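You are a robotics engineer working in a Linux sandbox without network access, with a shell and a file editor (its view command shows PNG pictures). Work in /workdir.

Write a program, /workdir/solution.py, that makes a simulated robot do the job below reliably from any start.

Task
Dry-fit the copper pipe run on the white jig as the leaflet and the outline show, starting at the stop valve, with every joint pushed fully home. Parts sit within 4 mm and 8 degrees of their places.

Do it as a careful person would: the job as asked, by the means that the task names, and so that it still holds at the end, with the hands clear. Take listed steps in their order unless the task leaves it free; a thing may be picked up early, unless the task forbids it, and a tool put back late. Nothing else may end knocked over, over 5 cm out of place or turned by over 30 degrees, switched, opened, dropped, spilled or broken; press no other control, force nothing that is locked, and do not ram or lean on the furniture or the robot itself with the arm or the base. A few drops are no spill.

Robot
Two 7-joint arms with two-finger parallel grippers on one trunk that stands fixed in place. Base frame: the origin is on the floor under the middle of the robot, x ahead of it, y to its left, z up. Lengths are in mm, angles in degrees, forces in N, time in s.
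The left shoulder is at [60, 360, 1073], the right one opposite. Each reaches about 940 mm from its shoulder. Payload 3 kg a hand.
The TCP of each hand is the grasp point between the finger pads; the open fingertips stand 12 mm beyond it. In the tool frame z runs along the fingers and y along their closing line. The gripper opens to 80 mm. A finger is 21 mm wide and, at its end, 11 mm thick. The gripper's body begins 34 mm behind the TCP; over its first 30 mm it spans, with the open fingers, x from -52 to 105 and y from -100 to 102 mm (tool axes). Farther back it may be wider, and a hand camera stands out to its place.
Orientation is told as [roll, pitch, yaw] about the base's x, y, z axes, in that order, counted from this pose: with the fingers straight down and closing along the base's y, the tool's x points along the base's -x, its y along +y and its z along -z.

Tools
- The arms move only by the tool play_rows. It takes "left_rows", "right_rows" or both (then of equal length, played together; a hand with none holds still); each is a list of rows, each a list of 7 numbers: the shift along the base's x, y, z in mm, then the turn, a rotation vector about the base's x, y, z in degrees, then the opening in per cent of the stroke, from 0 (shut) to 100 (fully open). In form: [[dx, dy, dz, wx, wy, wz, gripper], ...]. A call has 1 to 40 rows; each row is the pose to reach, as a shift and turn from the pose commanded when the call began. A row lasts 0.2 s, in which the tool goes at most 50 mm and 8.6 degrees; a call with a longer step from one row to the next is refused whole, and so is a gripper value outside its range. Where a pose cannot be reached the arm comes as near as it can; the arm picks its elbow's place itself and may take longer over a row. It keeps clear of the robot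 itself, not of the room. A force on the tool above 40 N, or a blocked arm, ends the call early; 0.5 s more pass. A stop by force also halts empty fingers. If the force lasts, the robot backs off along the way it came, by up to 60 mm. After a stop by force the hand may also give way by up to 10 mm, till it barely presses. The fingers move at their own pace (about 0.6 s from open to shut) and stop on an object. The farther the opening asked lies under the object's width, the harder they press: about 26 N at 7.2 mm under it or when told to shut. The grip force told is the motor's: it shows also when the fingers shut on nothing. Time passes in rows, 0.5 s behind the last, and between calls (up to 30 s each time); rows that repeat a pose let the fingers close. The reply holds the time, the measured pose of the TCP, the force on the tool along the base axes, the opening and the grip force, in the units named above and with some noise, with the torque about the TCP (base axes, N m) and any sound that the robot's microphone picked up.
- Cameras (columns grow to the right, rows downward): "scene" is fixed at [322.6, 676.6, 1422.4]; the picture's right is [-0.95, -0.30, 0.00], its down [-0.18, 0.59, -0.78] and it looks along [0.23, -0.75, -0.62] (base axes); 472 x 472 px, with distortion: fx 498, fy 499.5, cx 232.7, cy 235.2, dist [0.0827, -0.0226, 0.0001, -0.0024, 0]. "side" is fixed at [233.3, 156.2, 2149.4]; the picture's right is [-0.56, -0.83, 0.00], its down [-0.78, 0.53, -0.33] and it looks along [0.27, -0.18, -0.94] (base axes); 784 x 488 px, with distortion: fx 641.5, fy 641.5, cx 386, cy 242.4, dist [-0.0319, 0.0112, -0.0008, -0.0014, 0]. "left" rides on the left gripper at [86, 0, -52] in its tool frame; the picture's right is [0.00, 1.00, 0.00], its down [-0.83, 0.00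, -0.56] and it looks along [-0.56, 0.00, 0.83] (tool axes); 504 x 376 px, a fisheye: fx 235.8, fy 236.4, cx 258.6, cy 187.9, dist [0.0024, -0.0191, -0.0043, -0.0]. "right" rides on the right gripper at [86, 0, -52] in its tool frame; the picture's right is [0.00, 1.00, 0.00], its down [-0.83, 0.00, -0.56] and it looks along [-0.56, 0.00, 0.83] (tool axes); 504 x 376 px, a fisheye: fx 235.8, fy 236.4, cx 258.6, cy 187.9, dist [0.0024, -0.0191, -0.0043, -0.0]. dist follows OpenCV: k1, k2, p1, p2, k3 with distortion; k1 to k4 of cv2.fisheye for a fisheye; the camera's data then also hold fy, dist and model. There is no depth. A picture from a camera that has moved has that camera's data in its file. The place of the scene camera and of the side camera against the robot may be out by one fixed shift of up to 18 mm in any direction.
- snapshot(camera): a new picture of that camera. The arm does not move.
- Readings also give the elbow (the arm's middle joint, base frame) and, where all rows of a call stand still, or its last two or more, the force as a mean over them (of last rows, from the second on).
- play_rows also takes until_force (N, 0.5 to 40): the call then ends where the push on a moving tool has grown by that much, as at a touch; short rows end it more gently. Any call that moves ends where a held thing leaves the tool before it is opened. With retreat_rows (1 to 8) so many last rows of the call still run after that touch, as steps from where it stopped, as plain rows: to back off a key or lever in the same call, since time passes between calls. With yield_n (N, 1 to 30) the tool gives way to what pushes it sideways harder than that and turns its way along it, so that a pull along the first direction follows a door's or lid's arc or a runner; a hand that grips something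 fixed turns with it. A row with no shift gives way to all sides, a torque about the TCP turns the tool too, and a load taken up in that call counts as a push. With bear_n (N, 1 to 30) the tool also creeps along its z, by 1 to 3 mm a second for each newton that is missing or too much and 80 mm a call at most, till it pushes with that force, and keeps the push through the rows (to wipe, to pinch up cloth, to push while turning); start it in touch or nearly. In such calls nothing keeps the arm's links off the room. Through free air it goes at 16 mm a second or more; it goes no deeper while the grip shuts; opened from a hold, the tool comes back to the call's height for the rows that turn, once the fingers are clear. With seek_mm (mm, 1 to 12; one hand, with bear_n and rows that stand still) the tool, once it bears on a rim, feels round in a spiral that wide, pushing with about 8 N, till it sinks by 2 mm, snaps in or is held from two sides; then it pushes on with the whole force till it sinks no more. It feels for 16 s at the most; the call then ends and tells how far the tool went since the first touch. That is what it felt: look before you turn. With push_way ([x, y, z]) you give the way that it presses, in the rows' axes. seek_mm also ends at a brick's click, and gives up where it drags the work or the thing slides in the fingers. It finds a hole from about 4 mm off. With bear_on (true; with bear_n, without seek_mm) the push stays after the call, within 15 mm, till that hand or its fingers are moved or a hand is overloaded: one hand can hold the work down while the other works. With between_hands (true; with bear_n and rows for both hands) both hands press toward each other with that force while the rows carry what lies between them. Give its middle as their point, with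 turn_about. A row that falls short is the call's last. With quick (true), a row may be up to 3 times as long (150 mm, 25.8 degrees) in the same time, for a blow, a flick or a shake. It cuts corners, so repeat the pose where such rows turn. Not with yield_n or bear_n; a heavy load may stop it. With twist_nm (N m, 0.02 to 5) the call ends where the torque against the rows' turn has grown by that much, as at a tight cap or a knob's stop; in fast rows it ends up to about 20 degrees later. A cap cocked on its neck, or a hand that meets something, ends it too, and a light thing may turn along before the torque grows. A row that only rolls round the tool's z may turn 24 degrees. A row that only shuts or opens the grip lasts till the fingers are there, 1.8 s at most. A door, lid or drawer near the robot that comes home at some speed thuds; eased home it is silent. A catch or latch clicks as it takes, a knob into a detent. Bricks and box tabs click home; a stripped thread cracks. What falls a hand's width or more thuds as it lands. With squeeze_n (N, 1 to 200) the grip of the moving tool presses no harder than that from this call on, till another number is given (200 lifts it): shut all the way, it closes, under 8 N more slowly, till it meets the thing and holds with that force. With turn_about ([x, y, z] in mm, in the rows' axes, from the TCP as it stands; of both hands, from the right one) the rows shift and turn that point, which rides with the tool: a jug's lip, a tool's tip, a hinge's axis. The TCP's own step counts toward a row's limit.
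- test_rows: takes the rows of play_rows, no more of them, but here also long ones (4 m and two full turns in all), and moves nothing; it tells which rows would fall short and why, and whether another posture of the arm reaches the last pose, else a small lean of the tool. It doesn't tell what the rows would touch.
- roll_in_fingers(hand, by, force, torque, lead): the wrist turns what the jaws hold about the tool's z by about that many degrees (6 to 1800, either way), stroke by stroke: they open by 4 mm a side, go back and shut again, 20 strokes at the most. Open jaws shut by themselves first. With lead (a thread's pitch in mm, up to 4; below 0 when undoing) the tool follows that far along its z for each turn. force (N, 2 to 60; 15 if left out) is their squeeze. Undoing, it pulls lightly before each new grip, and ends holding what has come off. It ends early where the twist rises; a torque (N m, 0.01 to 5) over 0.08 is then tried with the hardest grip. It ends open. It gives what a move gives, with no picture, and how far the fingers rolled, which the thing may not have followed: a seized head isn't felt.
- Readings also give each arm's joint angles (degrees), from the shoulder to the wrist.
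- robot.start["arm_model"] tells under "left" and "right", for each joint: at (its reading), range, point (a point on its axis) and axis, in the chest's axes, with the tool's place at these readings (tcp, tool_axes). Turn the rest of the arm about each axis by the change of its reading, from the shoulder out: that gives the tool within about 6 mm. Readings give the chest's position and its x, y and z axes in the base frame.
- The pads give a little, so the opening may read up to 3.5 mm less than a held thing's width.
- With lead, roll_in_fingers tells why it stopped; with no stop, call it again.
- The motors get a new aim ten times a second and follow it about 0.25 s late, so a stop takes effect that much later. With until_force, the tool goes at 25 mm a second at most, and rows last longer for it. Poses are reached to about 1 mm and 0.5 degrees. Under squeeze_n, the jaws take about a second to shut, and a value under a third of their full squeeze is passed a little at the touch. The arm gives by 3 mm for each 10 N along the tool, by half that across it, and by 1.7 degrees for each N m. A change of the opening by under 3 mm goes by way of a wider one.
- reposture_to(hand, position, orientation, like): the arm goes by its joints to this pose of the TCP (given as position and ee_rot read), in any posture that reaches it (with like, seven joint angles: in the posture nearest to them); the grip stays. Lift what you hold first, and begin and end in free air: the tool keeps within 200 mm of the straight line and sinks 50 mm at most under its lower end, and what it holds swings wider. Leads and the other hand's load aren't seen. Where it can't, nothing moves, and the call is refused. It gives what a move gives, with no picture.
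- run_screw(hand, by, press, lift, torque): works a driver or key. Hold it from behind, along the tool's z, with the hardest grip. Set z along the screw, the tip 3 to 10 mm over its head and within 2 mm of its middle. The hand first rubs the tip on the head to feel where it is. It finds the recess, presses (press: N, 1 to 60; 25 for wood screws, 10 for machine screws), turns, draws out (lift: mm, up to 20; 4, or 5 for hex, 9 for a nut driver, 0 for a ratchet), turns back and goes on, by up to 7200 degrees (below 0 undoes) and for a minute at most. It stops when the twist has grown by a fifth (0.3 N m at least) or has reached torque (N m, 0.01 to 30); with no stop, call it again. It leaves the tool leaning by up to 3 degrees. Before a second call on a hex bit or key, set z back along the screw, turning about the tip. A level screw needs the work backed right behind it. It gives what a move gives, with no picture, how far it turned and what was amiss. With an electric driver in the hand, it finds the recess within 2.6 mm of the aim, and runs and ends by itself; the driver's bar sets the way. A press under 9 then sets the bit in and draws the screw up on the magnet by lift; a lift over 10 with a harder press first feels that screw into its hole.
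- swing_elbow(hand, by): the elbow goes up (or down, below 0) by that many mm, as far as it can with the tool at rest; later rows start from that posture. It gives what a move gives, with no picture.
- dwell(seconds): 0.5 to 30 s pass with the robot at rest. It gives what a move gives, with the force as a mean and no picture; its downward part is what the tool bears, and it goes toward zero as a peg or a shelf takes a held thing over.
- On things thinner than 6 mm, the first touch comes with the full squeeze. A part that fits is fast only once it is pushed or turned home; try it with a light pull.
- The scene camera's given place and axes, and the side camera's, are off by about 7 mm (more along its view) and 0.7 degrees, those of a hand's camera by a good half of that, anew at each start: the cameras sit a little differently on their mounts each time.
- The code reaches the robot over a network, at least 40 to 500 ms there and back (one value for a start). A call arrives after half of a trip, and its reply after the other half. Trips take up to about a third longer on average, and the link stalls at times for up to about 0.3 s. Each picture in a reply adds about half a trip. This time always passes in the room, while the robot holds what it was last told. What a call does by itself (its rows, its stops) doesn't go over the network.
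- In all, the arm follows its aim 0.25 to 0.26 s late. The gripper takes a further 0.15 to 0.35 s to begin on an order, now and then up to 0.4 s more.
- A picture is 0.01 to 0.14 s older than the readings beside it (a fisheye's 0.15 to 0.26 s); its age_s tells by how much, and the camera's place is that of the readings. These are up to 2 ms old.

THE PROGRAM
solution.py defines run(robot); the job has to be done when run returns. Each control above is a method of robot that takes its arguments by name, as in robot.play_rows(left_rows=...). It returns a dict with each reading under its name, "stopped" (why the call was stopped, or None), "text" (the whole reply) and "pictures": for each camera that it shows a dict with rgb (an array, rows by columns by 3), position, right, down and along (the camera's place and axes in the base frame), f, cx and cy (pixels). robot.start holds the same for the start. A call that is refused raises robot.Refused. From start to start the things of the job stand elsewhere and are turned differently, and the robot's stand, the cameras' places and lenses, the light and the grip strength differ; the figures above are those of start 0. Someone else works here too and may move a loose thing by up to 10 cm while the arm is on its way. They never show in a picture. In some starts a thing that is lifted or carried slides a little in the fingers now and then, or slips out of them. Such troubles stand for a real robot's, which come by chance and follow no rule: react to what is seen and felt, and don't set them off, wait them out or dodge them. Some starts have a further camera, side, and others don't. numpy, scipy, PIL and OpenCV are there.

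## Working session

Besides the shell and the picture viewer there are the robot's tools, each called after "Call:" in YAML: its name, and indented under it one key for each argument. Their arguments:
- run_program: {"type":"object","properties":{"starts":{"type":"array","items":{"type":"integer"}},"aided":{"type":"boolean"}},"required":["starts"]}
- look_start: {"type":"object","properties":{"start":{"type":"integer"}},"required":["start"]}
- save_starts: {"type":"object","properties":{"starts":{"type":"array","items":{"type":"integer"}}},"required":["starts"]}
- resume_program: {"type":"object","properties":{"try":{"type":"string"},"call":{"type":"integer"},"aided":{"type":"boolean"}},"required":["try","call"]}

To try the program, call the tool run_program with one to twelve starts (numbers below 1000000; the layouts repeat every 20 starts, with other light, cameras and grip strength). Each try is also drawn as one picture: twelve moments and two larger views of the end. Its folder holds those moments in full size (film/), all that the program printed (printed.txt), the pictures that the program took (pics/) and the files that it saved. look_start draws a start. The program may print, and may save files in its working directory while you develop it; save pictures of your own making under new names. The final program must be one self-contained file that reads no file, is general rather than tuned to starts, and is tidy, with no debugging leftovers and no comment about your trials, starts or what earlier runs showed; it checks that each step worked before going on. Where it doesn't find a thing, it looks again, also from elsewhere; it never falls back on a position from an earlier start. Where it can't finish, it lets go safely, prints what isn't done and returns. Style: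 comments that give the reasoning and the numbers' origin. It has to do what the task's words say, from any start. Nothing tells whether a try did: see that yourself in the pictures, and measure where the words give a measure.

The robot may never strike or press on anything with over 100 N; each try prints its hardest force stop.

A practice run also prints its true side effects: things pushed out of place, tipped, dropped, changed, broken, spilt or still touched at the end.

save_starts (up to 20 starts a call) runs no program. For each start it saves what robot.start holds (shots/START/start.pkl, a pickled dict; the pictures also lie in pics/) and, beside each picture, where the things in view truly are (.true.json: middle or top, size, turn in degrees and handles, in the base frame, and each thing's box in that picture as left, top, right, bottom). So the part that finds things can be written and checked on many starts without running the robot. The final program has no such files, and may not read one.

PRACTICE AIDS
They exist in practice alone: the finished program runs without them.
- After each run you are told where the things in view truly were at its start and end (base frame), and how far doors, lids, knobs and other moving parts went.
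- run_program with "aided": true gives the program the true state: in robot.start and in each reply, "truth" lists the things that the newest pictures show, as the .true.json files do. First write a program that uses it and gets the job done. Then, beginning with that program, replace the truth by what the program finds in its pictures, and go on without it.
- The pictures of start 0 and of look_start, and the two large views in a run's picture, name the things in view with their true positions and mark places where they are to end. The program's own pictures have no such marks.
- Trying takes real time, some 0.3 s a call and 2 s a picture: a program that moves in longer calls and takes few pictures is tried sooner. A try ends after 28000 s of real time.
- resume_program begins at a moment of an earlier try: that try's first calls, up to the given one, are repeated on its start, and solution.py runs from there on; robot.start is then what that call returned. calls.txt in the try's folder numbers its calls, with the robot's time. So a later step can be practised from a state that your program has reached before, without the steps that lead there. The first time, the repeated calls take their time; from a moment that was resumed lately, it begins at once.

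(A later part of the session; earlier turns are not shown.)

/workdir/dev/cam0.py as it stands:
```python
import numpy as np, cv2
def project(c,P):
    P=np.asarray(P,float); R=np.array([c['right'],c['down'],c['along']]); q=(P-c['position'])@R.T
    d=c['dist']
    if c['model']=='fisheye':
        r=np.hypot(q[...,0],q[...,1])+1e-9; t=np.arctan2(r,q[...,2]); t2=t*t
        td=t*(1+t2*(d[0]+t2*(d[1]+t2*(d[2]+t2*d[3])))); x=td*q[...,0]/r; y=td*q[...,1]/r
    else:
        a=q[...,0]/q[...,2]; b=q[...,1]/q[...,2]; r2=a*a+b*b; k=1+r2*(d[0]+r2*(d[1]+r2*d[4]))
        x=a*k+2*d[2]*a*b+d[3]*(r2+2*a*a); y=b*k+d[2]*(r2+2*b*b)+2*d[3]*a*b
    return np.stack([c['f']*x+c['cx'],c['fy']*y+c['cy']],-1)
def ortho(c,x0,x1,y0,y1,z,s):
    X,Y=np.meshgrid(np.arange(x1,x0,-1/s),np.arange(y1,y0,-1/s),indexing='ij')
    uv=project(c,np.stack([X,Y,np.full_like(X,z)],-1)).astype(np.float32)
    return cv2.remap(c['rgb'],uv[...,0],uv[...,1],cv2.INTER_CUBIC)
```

View /workdir/v/a.png

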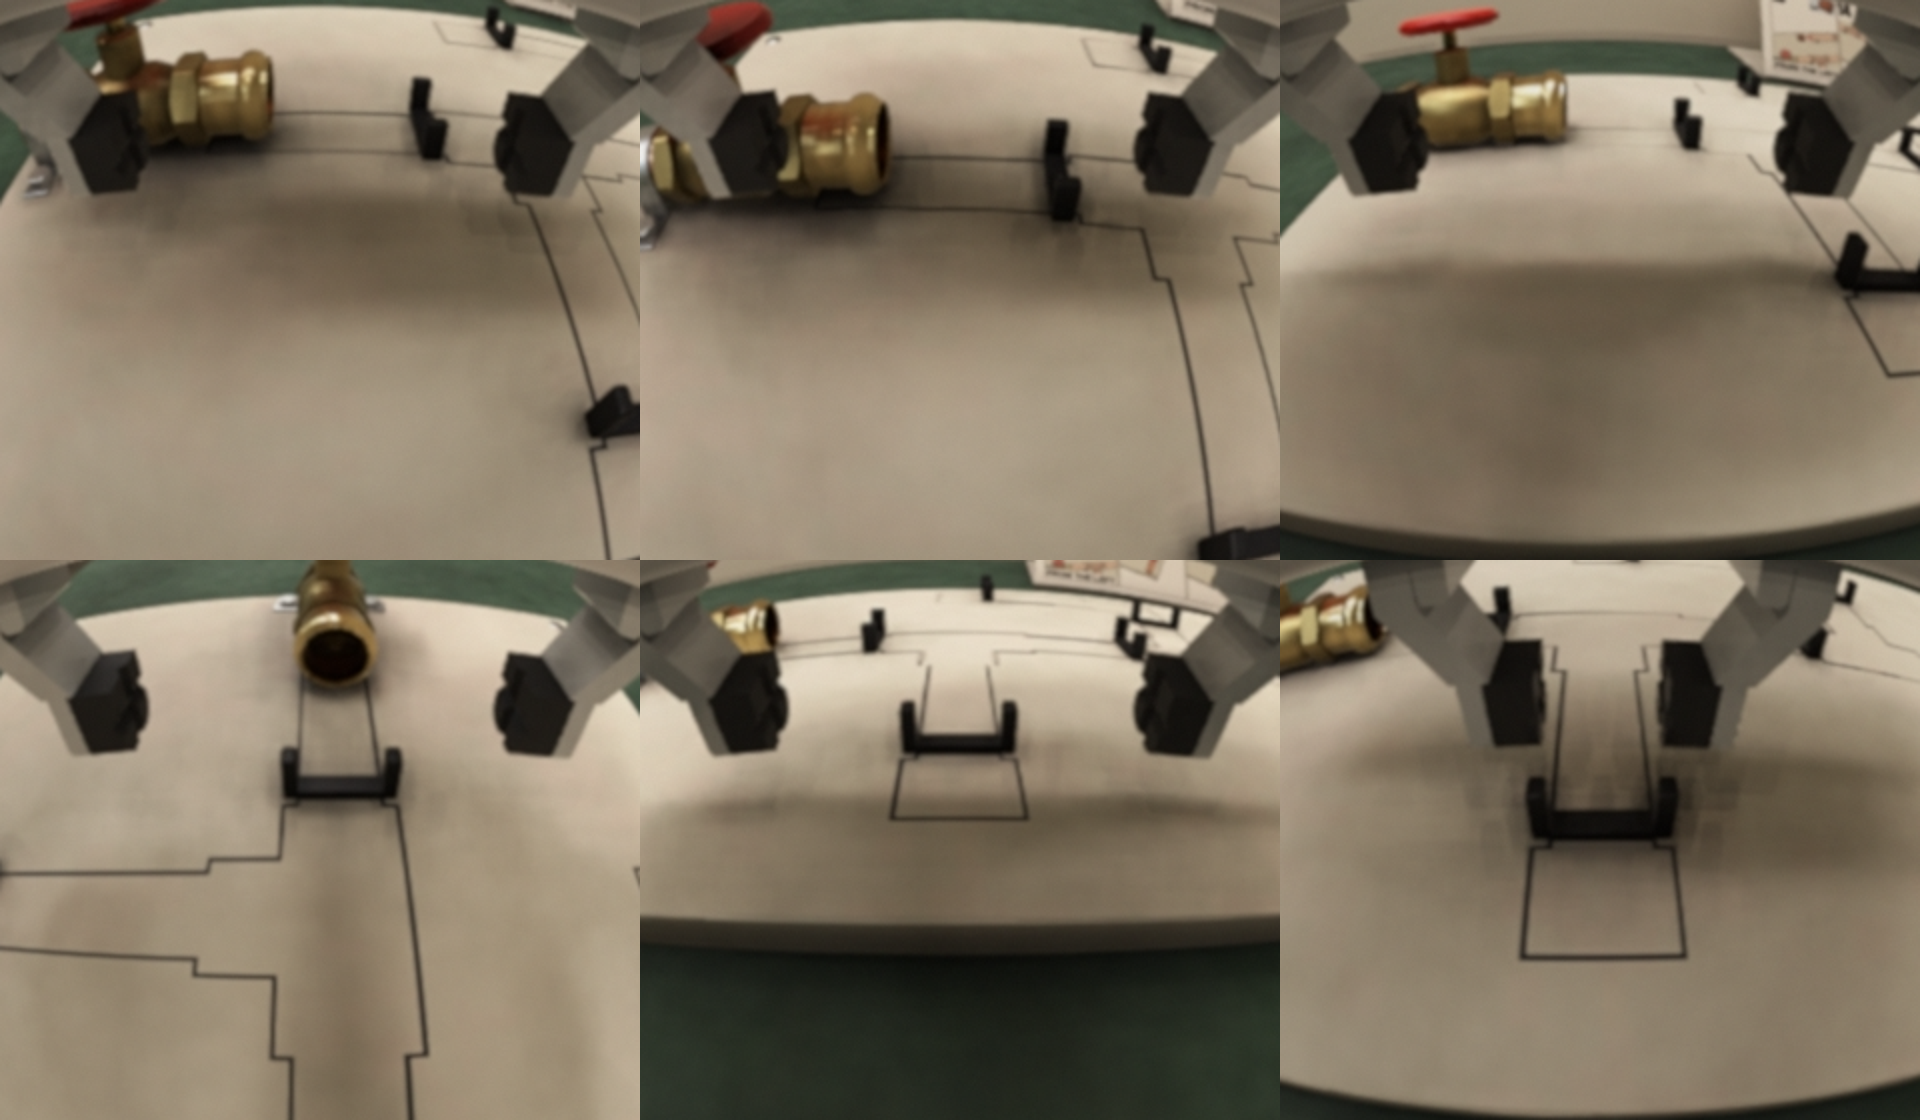

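View /workdir/v/b.png

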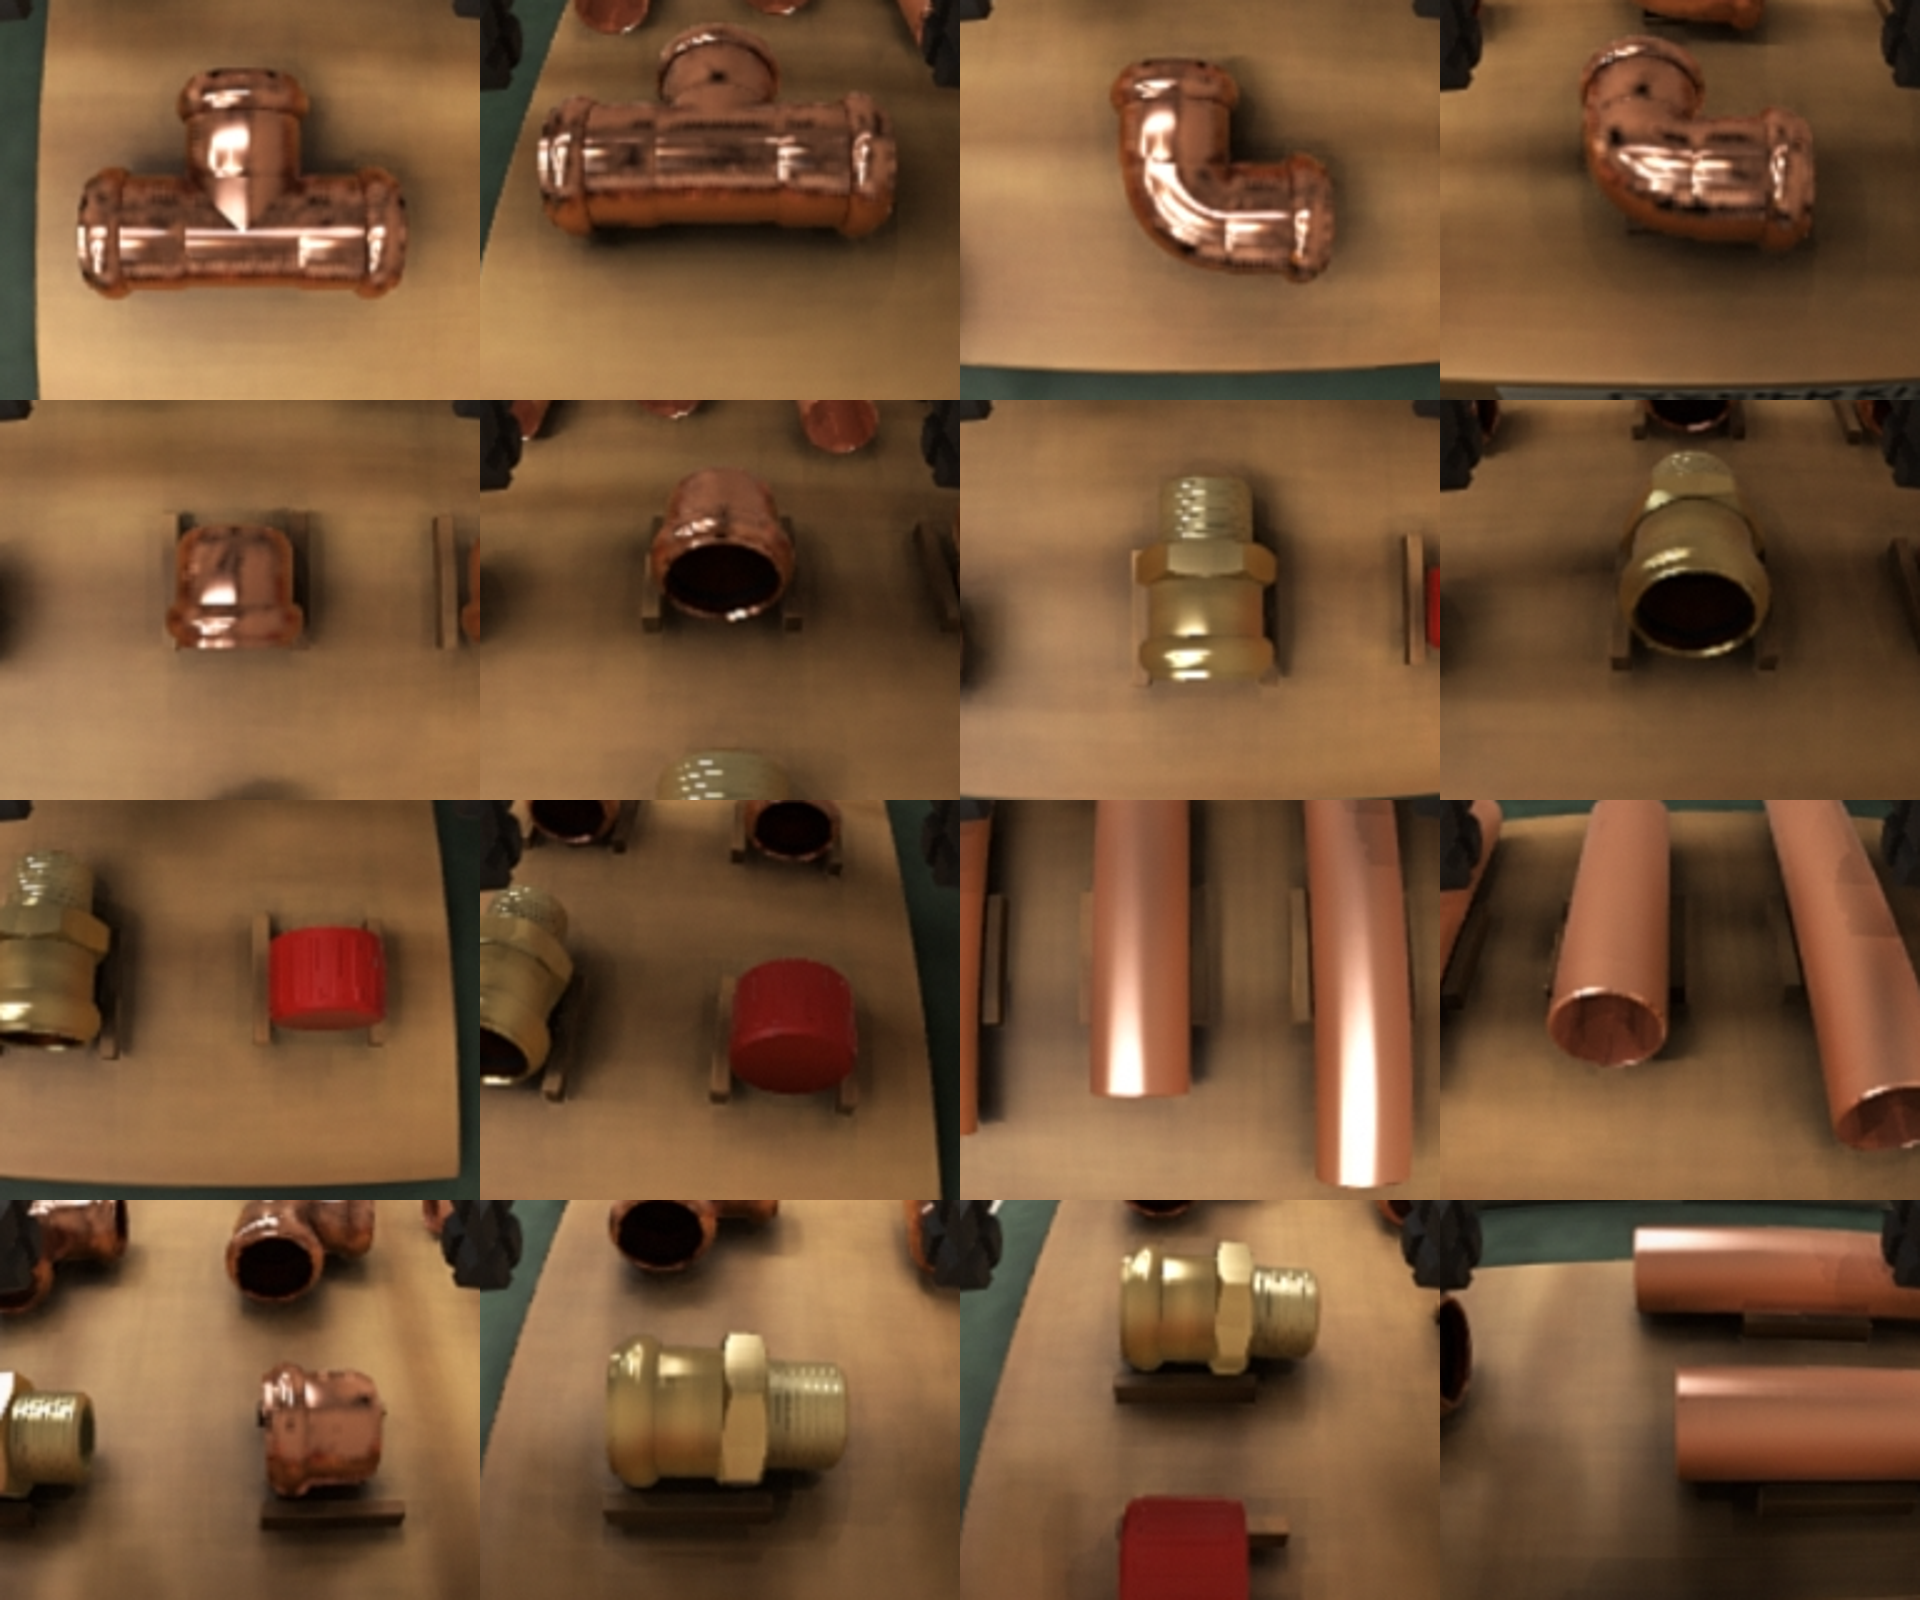

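```bash
cd /workdir; cat > dev/ba0.py <<'E'
import sys;sys.path.insert(0,'dev')
from cam0 import *
import pickle
from scipy.spatial.transform import Rotation as Rot
from scipy.optimize import least_squares
from scipy.ndimage import map_coordinates
P=pickle.load(open('runs/004_start0/pics.pkl','rb'))
O=np.array([(12,85),(12,34),(16,34),(16,-34),(12,-34),(12,-90),(16,-90),(16,-108),(34,-108),(34,-112),(70,-112),(70,-108),(88,-108),(88,-90),(92,-90),(92,-14),(88,-14),(88,13),(120,13),(120,-14),(116,-14),(116,-90),(120,-90),(120,-140),(70,-140),(70,-136),(34,-136),(34,-140),(16,-140),(16,-158),(12,-158),(12,-194),(16,-194),(16,-244),(-34,-244),(-34,-240),(-70,-240),(-70,-244),(-118,-244),(-118,-212),(-70,-212),(-70,-216),(-34,-216),(-34,-212),(-16,-212),(-16,-194),(-12,-194),(-12,-158),(-16,-158),(-16,-90),(-12,-90),(-12,-34),(-16,-34),(-16,-16),(-34,-16),(-34,-12),(-110,-12),(-110,-16),(-137,-16),(-137,16),(-110,16),(-110,12),(-34,12),(-34,16),(-16,16),(-16,34),(-12,34),(-12,85)],float)
clips=np.array([(0,41),(0,-83),(0,-187),(-103,0),(63,-124),(104,-21),(-63,-228)])
pts=[];nr=[];sid=[];segs=[]
for a,b in zip(O[:-1],O[1:]):
    L=np.linalg.norm(b-a)
    if L<10: continue
    t=(b-a)/L; n=np.abs(t[::-1]); k=0
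    for s in np.arange(3,L-2.9,2.5):
        p=a+t*s
        if np.min(np.linalg.norm(clips-p,axis=1))<22: continue
        pts.append([*p,0]);nr.append([*n,0]);sid.append(len(segs));k+=1
    if k: segs.append((a,b,n))
pts=np.array(pts);nr=np.array(nr);sid=np.array(sid)
def camfix(c,e):
    R=np.array([c['right'],c['down'],c['along']]).T; U,_,V=np.linalg.svd(R);R=U@V
    c=dict(c); c['position']=c['position']+R@e[:3]; R=R@Rot.from_rotvec(e[3:6],degrees=True).as_matrix()
    c['right'],c['down'],c['along']=R.T; return c
def world(j,p): return p@Rot.from_euler('z',j[3],degrees=True).as_matrix().T+j[:3]
def measure(c,j,p,n,rng):
    g=c['rgb'].astype(float).mean(2)
    uv=project(c,world(j,p)); t=np.cross(n,[0,0,1]); tv=project(c,world(j,p+t*.5))-uv; tv/=np.linalg.norm(tv,axis=1)[:,None]; nv=tv[:,::-1]*[1,-1]
    s=np.arange(-rng-3,rng+3.01,.25)
    pr=np.mean([map_coordinates(g,((uv+k*tv)[:,None]+nv[:,None]*s[None,:,None]).transpose(2,0,1)[::-1],order=3,mode='nearest') for k in(-1,0,1)],0)
    side=np.minimum(pr[:,:-24],pr[:,24:]);hi=np.maximum(pr[:,:-24],pr[:,24:]); resp=(np.minimum(pr[:,2:-22],pr[:,22:-2])-pr[:,12:-12])/hi
    r2=((pr[:,4:-20]+pr[:,20:-4])/2-pr[:,12:-12])/hi
    k=resp.argmax(1); ii=np.arange(len(k)); ok=(resp[ii,k]>.08)&(side[ii,k]>.8*hi[ii,k])&(side[ii,k]>70)
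    k=np.array([max(0,a-3)+r[max(0,a-3):a+4].argmax() for a,r in zip(k,r2)]); ok&=(k>0)&(k<resp.shape[1]-1); k=k.clip(1,resp.shape[1]-2)
    a,b,cc=r2[ii,k-1],r2[ii,k],r2[ii,k+1]; off=s[12:-12][k]+.25*np.clip(.5*(a-cc)/(a-2*b+cc-1e-9),-1,1)
    ok&=(uv[:,0]>8)&(uv[:,0]<496)&(uv[:,1]>8)&(uv[:,1]<368)
    return ok,uv+nv*off[:,None],nv
def solve(ids,j0,free_model,percam=False,intr=False):
    x=np.r_[j0,np.zeros(12),np.zeros(len(segs)),np.zeros(8),np.zeros(6*len(ids))]
    def cam(x,k,i):
        h=int(P[i]['cam']=='right'); c=camfix(P[i]['pic'],x[4+6*h:10+6*h]); o=16+len(segs)
        c['f']=c['f']+x[o+4*h];c['fy']=c['fy']+x[o+4*h+1];c['cx']=c['cx']+x[o+4*h+2];c['cy']=c['cy']+x[o+4*h+3]
        return camfix(c,x[o+8+6*k:o+14+6*k])
    free=np.r_[np.ones(16),np.full(len(segs),free_model),np.full(8,intr),np.full(6*len(ids),percam)].astype(bool)
    sig=np.r_[np.full(4,1e3),np.tile([4,4,4,.5,.5,.5],2),np.full(len(segs),1.),np.full(8,3),np.tile([.5,.5,.5,.1,.1,.1],len(ids))]
    x00=x.copy()
    for rng in (8,6,4,2,1.5,1.5):
        p=pts+nr*x[16:16+len(segs)][sid,None]
        M=[measure(cam(x,k,i),x[:4],p,nr,rng) for k,i in enumerate(ids)]
        def res(y,split=False):
            z=x.copy(); z[free]=y; p=world(z[:4],pts+nr*z[16:16+len(segs)][sid,None])
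            r=[((project(cam(z,k,i),p[m[0]])-m[1][m[0]])*m[2][m[0]]).sum(1) for k,(i,m) in enumerate(zip(ids,M))]
            return r if split else np.r_[np.concatenate(r),.3*((z-x00)/sig)[free]]
        o=least_squares(res,x[free],loss='cauchy',f_scale=max(.3,rng/4),max_nfev=8); x[free]=o.x
    r=res(o.x,True); np.set_printoptions(precision=2,suppress=True,linewidth=200)
    print('jig',x[:4],'L',x[4:10],'R',x[10:16],'intr',x[16+len(segs):24+len(segs)]); print([(len(a),round(float(np.median(abs(a))*1.48),2)) for a in r])
    return x
if __name__=='__main__':
    L=list(range(10));R=list(range(16,25))
    solve(L,[657,161,752,0],0); solve(R,[657,161,752,0],0)
    x=solve(L+R,[657,161,752,0],1)
    for (a,b,n),d in zip(segs,x[16:]): print(a,b,round(a@n+d,2),end=' | ')
    print()
    x=solve(L+R,[657,161,752,0],1,intr=True)
    pickle.dump(x,open('dev/x0.pkl','wb'))
E
time python3 dev/ba0.py
```

```text
jig [662.45 161.01 750.68   0.18] L [ 0.55  3.81  1.61 -0.17  0.16 -0.38] R [0. 0. 0. 0. 0. 0.] intr [0. 0. 0. 0. 0. 0. 0. 0.]
[(376, 0.23), (362, 0.46), (362, 0.26), (359, 0.25), (355, 0.12), (368, 0.25), (370, 0.48), (330, 0.15), (388, 0.19), (388, 0.17)]
jig [662.49 161.47 750.95   0.15] L [-0.  0.  0.  0. -0. -0.] R [ 0.14 -3.82 -5.68 -0.38  0.41  0.2 ] intr [0. 0. 0. 0. 0. 0. 0. 0.]
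[(374, 0.2), (364, 0.3), (383, 0.13), (381, 0.3), (377, 0.37), (394, 0.21), (384, 0.24), (395, 0.19), (372, 0.29)]
jig [662.12 161.45 751.17   0.14] L [ 0.61  3.97  3.09 -0.16  0.12 -0.3 ] R [ 0.41 -3.61 -3.97 -0.35  0.39  0.25] intr [0. 0. 0. 0. 0. 0. 0. 0.]
[(375, 0.16), (360, 0.43), (362, 0.22), (359, 0.18), (356, 0.13), (366, 0.18), (368, 0.39), (328, 0.13), (388, 0.13), (388, 0.14), (374, 0.23), (362, 0.25), (382, 0.09), (379, 0.26), (377, 0.25), (393, 0.14), (385, 0.12), (394, 0.23), (371, 0.18)]
[12. 85.] [12. 34.] 11.97 | [16. 34.] [ 16. -34.] 16.04 | [ 12. -34.] [ 12. -90.] 11.96 | [ 16. -90.] [  16. -108.] 15.99 | [  16. -108.] [  34. -108.] -107.99 | [  34. -112.] [  70. -112.] -111.95 | [  70. -108.] [  88. -108.] -108.16 | [  88. -108.] [ 88. -90.] 87.48 | [ 92. -90.] [ 92. -14.] 91.49 | [ 88. -14.] [88. 13.] 87.53 | [88. 13.] [120.  13.] 11.98 | [120.  13.] [120. -14.] 119.14 | [116. -14.] [116. -90.] 115.24 | [120. -90.] [ 120. -140.] 119.1 | [ 120. -140.] [  70. -140.] -139.87 | [  70. -136.] [  34. -136.] -136.03 | [  34. -140.] [  16. -140.] -139.85 | [  16. -140.] [  16. -158.] 15.98 | [  12. -158.] [  12. -194.] 11.97 | [  16. -194.] [  16. -244.] 15.92 | [  16. -244.] [ -34. -244.] -242.91 | [ -34. -240.] [ -70. -240.] -238.78 | [ -70. -244.] [-118. -244.] -242.74 | [-118. -244.] [-118. -212.] -116.77 | [-118. -212.] [ -70. -212.] -211.04 | [ -70. -216.] [ -34. -216.] -215.12 | [ -34. -212.] [ -16. -212.] -211.16 | [ -16. -212.] [ -16. -194.] -15.8 | [ -12. -194.] [ -12. -158.] -11.72 | [ -16. -158.] [-16. -90.] -15.73 | [-12. -90.] [-12. -34.] -11.68 | [-16. -34.] [-16. -16.] -15.66 | [-16. -16.] [-34. -16.] -16.63 | [-34. -12.] [-110.  -12.] -12.5 | [-110.  -16.] [-137.  -16.] -16.52 | [-137.  -16.] [-137.   16.] -135.55 | [-137.   16.] [-110.   16.]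 15.17 | [-110.   12.] [-34.  12.] 11.04 | [-34.  16.] [-16.  16.] 15.15 | [-16.  16.] [-16.  34.] -15.59 | [-12.  34.] [-12.  85.] -11.67 | 
jig [662.09 161.46 751.17   0.15] L [ 0.67  3.97  3.65 -0.17  0.28 -0.31] R [ 0.49 -3.99 -5.36 -0.17  0.49  0.24] intr [-0.39 -0.37  0.66  0.04  1.16  1.21  0.42 -1.02]
[(375, 0.16), (360, 0.43), (362, 0.22), (359, 0.19), (355, 0.14), (366, 0.17), (368, 0.39), (327, 0.11), (388, 0.13), (388, 0.13), (374, 0.22), (362, 0.25), (382, 0.08), (379, 0.25), (377, 0.22), (393, 0.15), (385, 0.12), (394, 0.22), (371, 0.2)]
real	0m30.500s
user	0m38.184s
sys	0m0.780s
```

```bash
cd /workdir; cat > dev/ba1.py <<'E'
from ba0 import *
L=list(range(10));R=list(range(16,25))
x=solve(L+R,[662,161,751,0],1,percam=True)
print(x[24+len(segs):].reshape(-1,6))
pickle.dump(x,open('dev/x0.pkl','wb'))
E
python3 dev/ba1.py; cat > dev/ov1.py <<'E'
from ba0 import *
from PIL import Image
x=pickle.load(open('dev/x0.pkl','rb'))
def draw(i,curves,box,S=5):
    h=int(P[i]['cam']=='right'); c=camfix(P[i]['pic'],x[4+6*h:10+6*h])
    uv=project(c,world(x[:4],np.array(box[0],float))); u0,v0=int(uv[0]-box[1]/2),int(uv[1]-box[2]/2)
    M=np.array([[S,0,-u0*S],[0,S,-v0*S]],float); im=cv2.warpAffine(c['rgb'],M,(box[1]*S,box[2]*S),flags=cv2.INTER_CUBIC)
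    im=(255*(im/255.)**.6).astype(np.uint8)
    for cu in curves:
        for p in (project(c,world(x[:4],cu))-[u0,v0])*S: cv2.circle(im,(int(p[0]*16),int(p[1]*16)),12,(0,255,255),-1,cv2.LINE_AA,4)
    return im[::-1,::-1]
a=np.linspace(0,2*np.pi,30)
def ring(y,r,z): return np.stack([r*np.cos(a),a*0+y,z+r*np.sin(a)],1)
def poly(p):
    p=np.array(p,float); return np.concatenate([np.linspace(u,v,int(np.linalg.norm(u-v)/1.5)+2) for u,v in zip(p,np.roll(p,-1,0))])
Z=18
def clip(y): return poly([(-16,y,0),(-16,y,Z),(-12,y,Z),(-12,y,Z-11),(12,y,Z-11),(12,y,Z),(16,y,Z),(16,y,0)])
cur=[ring(89.5,11.3,Z),ring(93.5,14.5,Z),clip(37),clip(43)]
ims=[draw(i,cur,((0,65,10),170,130),4) for i in (10,11,12,13)]
Image.fromarray(np.vstack([np.hstack(ims[:2]),np.hstack(ims[2:])])).save('v/a.png')
E
python3 dev/ov1.py
```

```text
jig [662.63 161.55 751.41  -0.06] L [ 1.    4.25  1.3  -0.13  0.12 -0.13] R [ 0.52 -3.54 -5.59 -0.34  0.37  0.42] intr [0. 0. 0. 0. 0. 0. 0. 0.]
[(376, 0.15), (361, 0.16), (362, 0.06), (358, 0.14), (356, 0.07), (368, 0.08), (370, 0.05), (330, 0.07), (388, 0.07), (390, 0.08), (374, 0.15), (362, 0.15), (383, 0.06), (381, 0.13), (377, 0.07), (394, 0.08), (385, 0.05), (396, 0.07), (372, 0.12)]
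[[ 0.17  0.11  0.32 -0.01 -0.01 -0.02]
 [ 0.18  0.41 -0.56 -0.08  0.    0.01]
 [-0.06 -0.15  0.04  0.07  0.02  0.03]
 [ 0.08 -0.58  0.05  0.05 -0.05  0.01]
 [ 0.05 -0.05 -0.17  0.09 -0.14  0.01]
 [-0.15 -0.08 -0.64  0.    0.05 -0.02]
 [ 0.34 -0.03  0.29 -0.01 -0.02 -0.01]
 [-0.06  0.4  -0.08 -0.05 -0.01 -0.06]
 [-0.41  0.1   0.32 -0.    0.03  0.02]
 [-0.17 -0.12  0.06 -0.05  0.07  0.03]
 [-0.15  0.17  0.29  0.03  0.05  0.05]
 [-0.17 -0.02 -0.3  -0.04  0.02  0.07]
 [ 0.07  0.19 -0.03  0.01  0.02 -0.03]
 [-0.05  0.03  0.1  -0.09 -0.02 -0.06]
 [ 0.99 -0.25 -0.22 -0.02 -0.2  -0.11]
 [ 0.12 -0.06 -0.84 -0.05  0.02  0.04]
 [-0.15  0.14  0.04  0.1  -0.06  0.01]
 [-0.06 -0.11  0.08  0.02  0.03  0.01]
 [ 0.1  -0.16  0.35  0.04  0.01 -0.01]]
```

View /workdir/v/a.png

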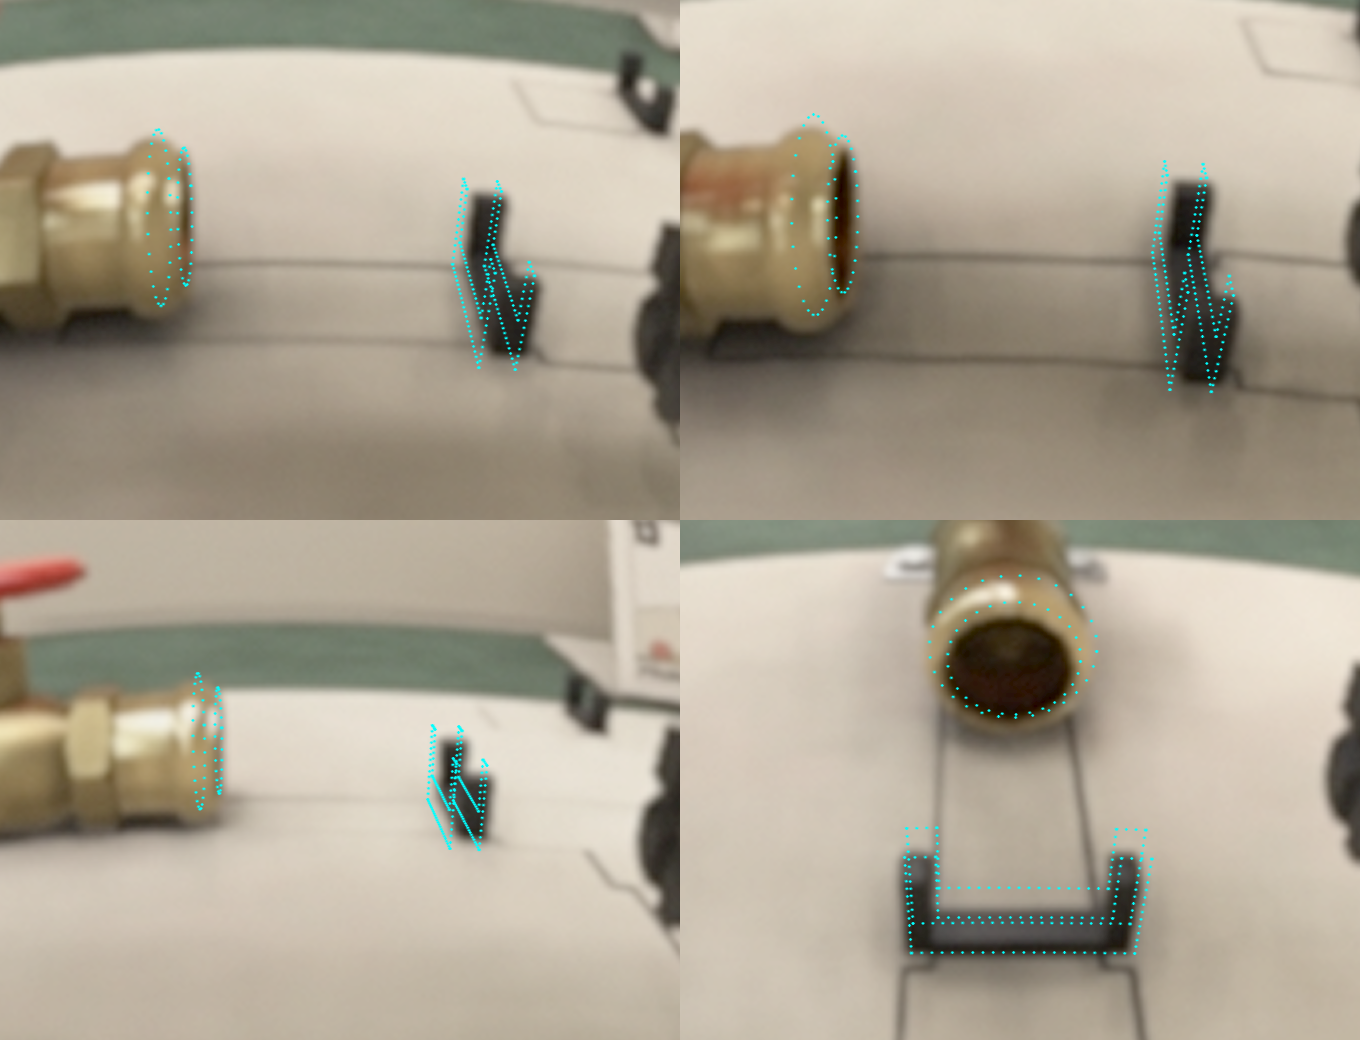

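```bash
cd /workdir; cat > dev/lay.py <<'E'
import sys;sys.path.insert(0,'dev')
from cam0 import *
import pickle,json,glob
from PIL import Image
clips=[(0,39,0),(0,-84,0),(0,-187,0),(-104,0,1),(64,-123,1),(103,-19,0),(-64,-226,1)]
def tmpl(yaw,s):
    n=int(300*s); g=np.arange(n,-n-1,-1)/s; X,Y=np.meshgrid(g,g,indexing='ij'); a=np.radians(yaw)
    x=np.cos(a)*X+np.sin(a)*Y; y=-np.sin(a)*X+np.cos(a)*Y
    T=np.zeros(X.shape,np.float32)
    for cx,cy,o in clips:
        T[(abs(x-cx)<(4 if o else 16))&(abs(y-cy)<(16 if o else 4))]=1
    return cv2.GaussianBlur(T,(0,0),1)
out={};ims=[]
for i in range(20):
    d=pickle.load(open(f'shots/{i}/start.pkl','rb'))
    T={}
    for f in glob.glob(f'shots/{i}/pics/*.true.json'):
        for t in json.load(open(f))['things']: T[(t['name'],tuple(t['centre']))]=t
    Pp=np.array([t['centre'] for t in T.values() if 'pipe' in t['name'] and 'leaf' not in t['name']]);Pp=Pp[np.argsort(Pp[:,1])]
    ky=-np.degrees(np.arctan2(Pp[-1,0]-Pp[0,0],Pp[-1,1]-Pp[0,1])); k=Pp.mean(0)[:2]-88*np.array([np.cos(np.radians(ky)),np.sin(np.radians(ky))])
    res=[]
    for cam in('left','scene'):
        s=.5; o=ortho(d['pictures'][cam],150,1150,-400,600,756,s).astype(np.float32).min(2)
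        cl=cv2.morphologyEx(o,cv2.MORPH_CLOSE,np.ones((13,13))); bh=(cl-o)/(cl+20)*(cl>.6*np.percentile(cl,90))
        best=(-1,)
        for yaw in range(-14,15):
            r=cv2.matchTemplate(bh,tmpl(yaw,s),cv2.TM_CCOEFF_NORMED); _,m,_,l=cv2.minMaxLoc(r)
            if m>best[0]: best=(round(m,2),1150-(l[1]+150)/s,600-(l[0]+150)/s,yaw)
        res.append(best)
    j=max(res); a=np.radians(ky); rel=np.array([[np.cos(a),np.sin(a)],[-np.sin(a),np.cos(a)]])@(np.array(j[1:3])-k)
    print(i,res,'kit',k.round(),round(ky,1),'rel',rel.round())
    out[i]=dict(jig=j[1:],kit=(*k,ky),things=list(T.values()))
    im=ortho(d['pictures']['right'],k[0]-250,k[0]+400,k[1]-300,k[1]+600,740,.5)
    ims.append(im)
pickle.dump(out,open('dev/lay.pkl','wb'))
Image.fromarray(np.vstack([np.hstack(ims[r*4:r*4+4]) for r in range(5)])).save('v/a.png')
E
python3 dev/lay.py
```

```text
0 [(0.59, 656.0, 158.0, -1), (0.58, 684.0, 126.0, 1)] kit [ 638. -328.] -0.0 rel [ 18. 486.]
1 [(0.58, 668.0, 58.0, -1), (0.5, 652.0, 62.0, 1)] kit [ 652. -420.] 7.5 rel [ 78. 472.]
2 [(0.55, 614.0, 112.0, 0), (0.57, 590.0, 118.0, 0)] kit [ 619. -390.] -1.5 rel [-43. 507.]
3 [(0.5, 558.0, 10.0, -1), (0.54, 552.0, 0.0, -1)] kit [ 545. -457.] 5.0 rel [ 47. 455.]
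4 [(0.63, 512.0, 116.0, -1), (0.53, 524.0, 128.0, 1)] kit [ 514. -349.] -2.5 rel [-23. 465.]
5 [(0.53, 560.0, 162.0, 0), (0.54, 574.0, 166.0, 1)] kit [ 565. -316.] 3.4 rel [ 38. 481.]
6 [(0.46, 614.0, 154.0, -1), (0.52, 600.0, 168.0, 0)] kit [ 585. -324.] 0.8 rel [ 22. 492.]
7 [(0.6, 512.0, 110.0, -1), (0.61, 506.0, 80.0, 1)] kit [ 492. -357.] 5.7 rel [ 57. 434.]
8 [(0.46, 712.0, 60.0, -1), (0.58, 724.0, 56.0, 0)] kit [ 681. -393.] 1.5 rel [ 55. 448.]
9 [(0.62, 616.0, 162.0, -1), (0.54, 618.0, 134.0, -1)] kit [ 608. -335.] -1.7 rel [ -7. 497.]
10 [(0.33, 518.0, 60.0, -1), (0.35, 518.0, 52.0, -1)] kit [ 494. -426.] 0.2 rel [ 25. 478.]
11 [(0.54, 514.0, 108.0, 0), (0.54, 518.0, 124.0, -1)] kit [ 490. -384.] 3.4 rel [ 58. 506.]
12 [(0.57, 612.0, 162.0, -1), (0.57, 614.0, 142.0, -1)] kit [ 598. -322.] 8.6 rel [ 86. 456.]
13 [(0.58, 560.0, 16.0, -1), (0.51, 544.0, 12.0, -1)] kit [ 540. -453.] -1.7 rel [  6. 470.]
14 [(0.49, 566.0, 158.0, 0), (0.54, 574.0, 168.0, -1)] kit [ 566. -325.] -0.8 rel [  1. 493.]
15 [(0.48, 562.0, 160.0, 0), (0.45, 572.0, 170.0, -1)] kit [ 555. -295.] -0.8 rel [  1. 455.]
16 [(0.58, 700.0, 114.0, 1), (0.48, 716.0, 124.0, -1)] kit [ 675. -375.] 1.5 rel [ 38. 489.]
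17 [(0.63, 614.0, 158.0, 0), (0.54, 610.0, 170.0, -1)] kit [ 599. -310.] -4.6 rel [-23. 468.]
18 [(0.51, 510.0, 152.0, -1), (0.57, 526.0, 172.0, 1)] kit [ 500. -324.] 1.7 rel [ 41. 495.]
19 [(0.58, 708.0, 158.0, 1), (0.5, 716.0, 156.0, -1)] kit [ 704. -325.] -3.3 rel [-23. 482.]Traceback (most recent call last):
  File "/workdir/dev/lay.py", line 36, in <module>
    Image.fromarray(np.vstack([np.hstack(ims[r*4:r*4+4]) for r in range(5)])).save('v/a.png')
                               ~~~~~~~~~^^^^^^^^^^^^^^^^
    return _nx.concatenate(arrs, 1, dtype=dtype, casting=casting)
           ~~~~~~~~~~~~~~~^^^^^^^^^^^^^^^^^^^^^^^^^^^^^^^^^^^^^^^
ValueError: all the input array dimensions except for the concatenation axis must match exactly, but along dimension 0, the array at index 0 has size 326 and the array at index 1 has size 325
```

View /workdir/v/a.png

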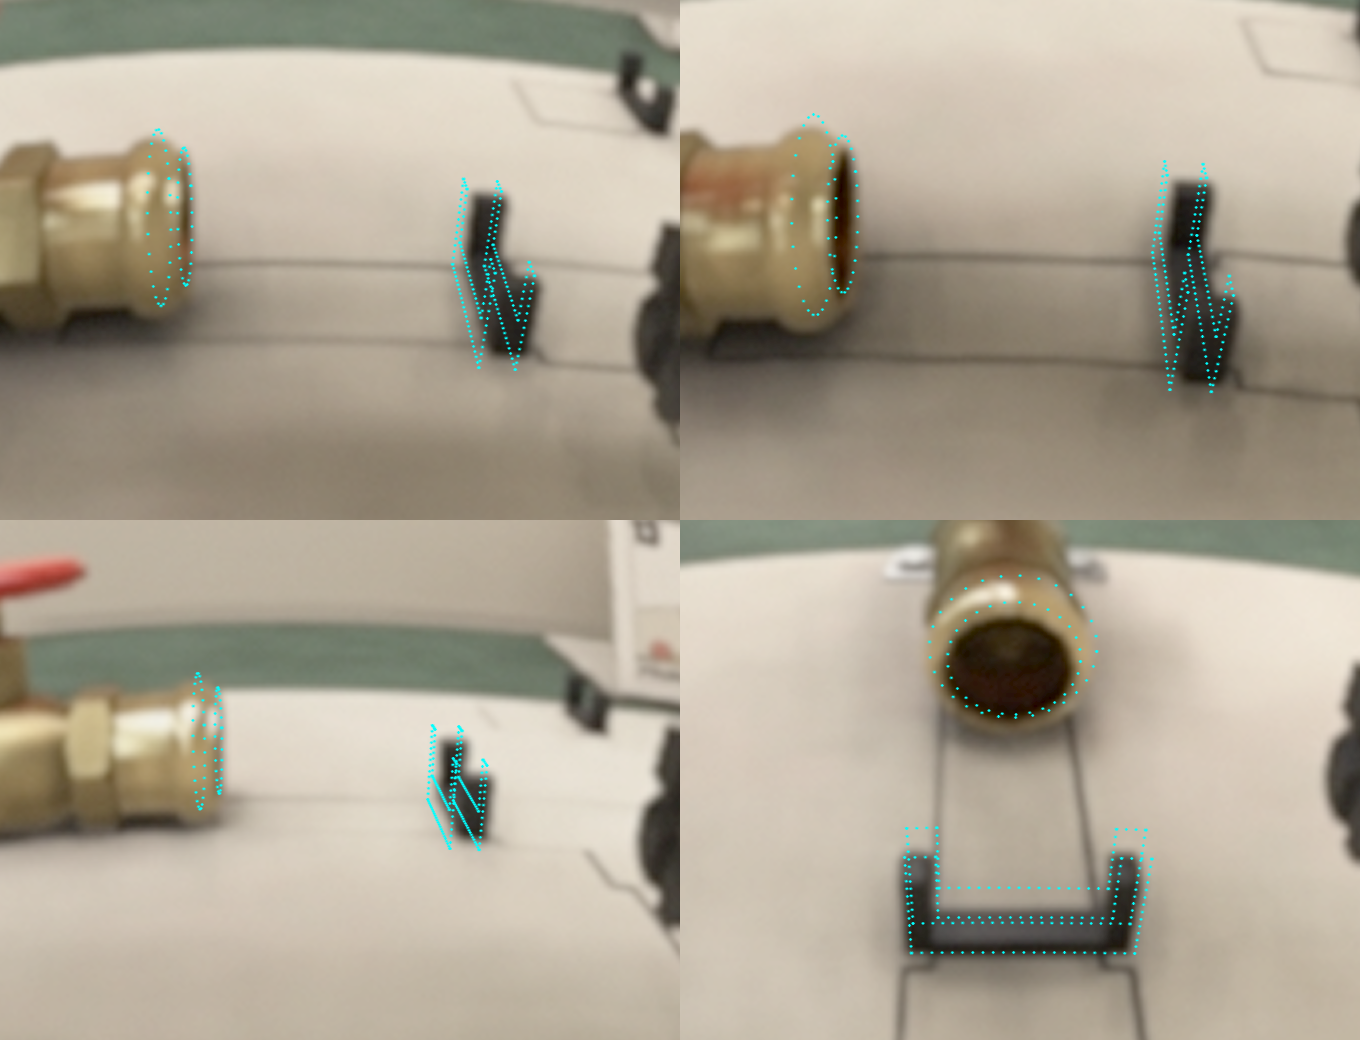

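```bash
cd /workdir; python3 - <<'E'
import re
s=open('dev/lay.py').read()
s=s.replace("im=ortho(d['pictures']['right'],k[0]-250,k[0]+400,k[1]-300,k[1]+600,740,.5)","jx=12+50*round((res[0][1]-12)/50);jy=11+50*round((res[0][2]-11)/50);out[i]['jig']=(jx,jy,0);im=ortho(d['pictures']['side' if i not in (2,17) else 'right'],jx-250,jx+450,jy-800,jy+200,740,.4)[:280,:400].copy();cv2.line(im,(360,0),(360,280),(255,0,0));cv2.line(im,(0,100),(400,100),(255,0,0))")
s=s.replace("    print(i,res,","    0 and print(i,res,").replace("ims[r*4:r*4+4]) for r in range(5)","ims[r*5:r*5+5]) for r in range(4)")
open('dev/lay.py','w').write(s)
E
python3 dev/lay.py; grep -h -o '{"name": "pipe run leaflet[^}]*}' shots/{2,5,6,14,15,18}/pics/000_left.true.json
```

```text
{"name": "pipe run leaflet", "centre": [899.0, -92.0, 873.0], "size": [420.0, 193.0, 265.0], "yaw": -92.0, "tilt": 0, "foot_top_z": [740.0, 1005.0], "box": [83, 175, 323, 336]}
{"name": "pipe run leaflet", "centre": [850.0, -43.0, 873.0], "size": [420.0, 193.0, 265.0], "yaw": -87.0, "tilt": 0, "foot_top_z": [740.0, 1005.0], "box": [106, 189, 382, 355]}
{"name": "pipe run leaflet", "centre": [913.0, -10.0, 873.0], "size": [420.0, 193.0, 265.0], "yaw": -89.0, "tilt": 0, "foot_top_z": [740.0, 1005.0], "box": [119, 204, 365, 329]}
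{"name": "pipe run leaflet", "centre": [839.0, -40.0, 873.0], "size": [420.0, 193.0, 265.0], "yaw": -91.0, "tilt": 0, "foot_top_z": [740.0, 1005.0], "box": [121, 203, 394, 352]}
{"name": "pipe run leaflet", "centre": [835.0, 51.0, 873.0], "size": [420.0, 193.0, 265.0], "yaw": -90.0, "tilt": 0, "foot_top_z": [740.0, 1005.0], "box": [105, 178, 415, 356]}
{"name": "pipe run leaflet", "centre": [793.0, -11.0, 873.0], "size": [420.0, 193.0, 265.0], "yaw": -91.0, "tilt": 0, "foot_top_z": [740.0, 1005.0], "box": [116, 197, 366, 345]}
```

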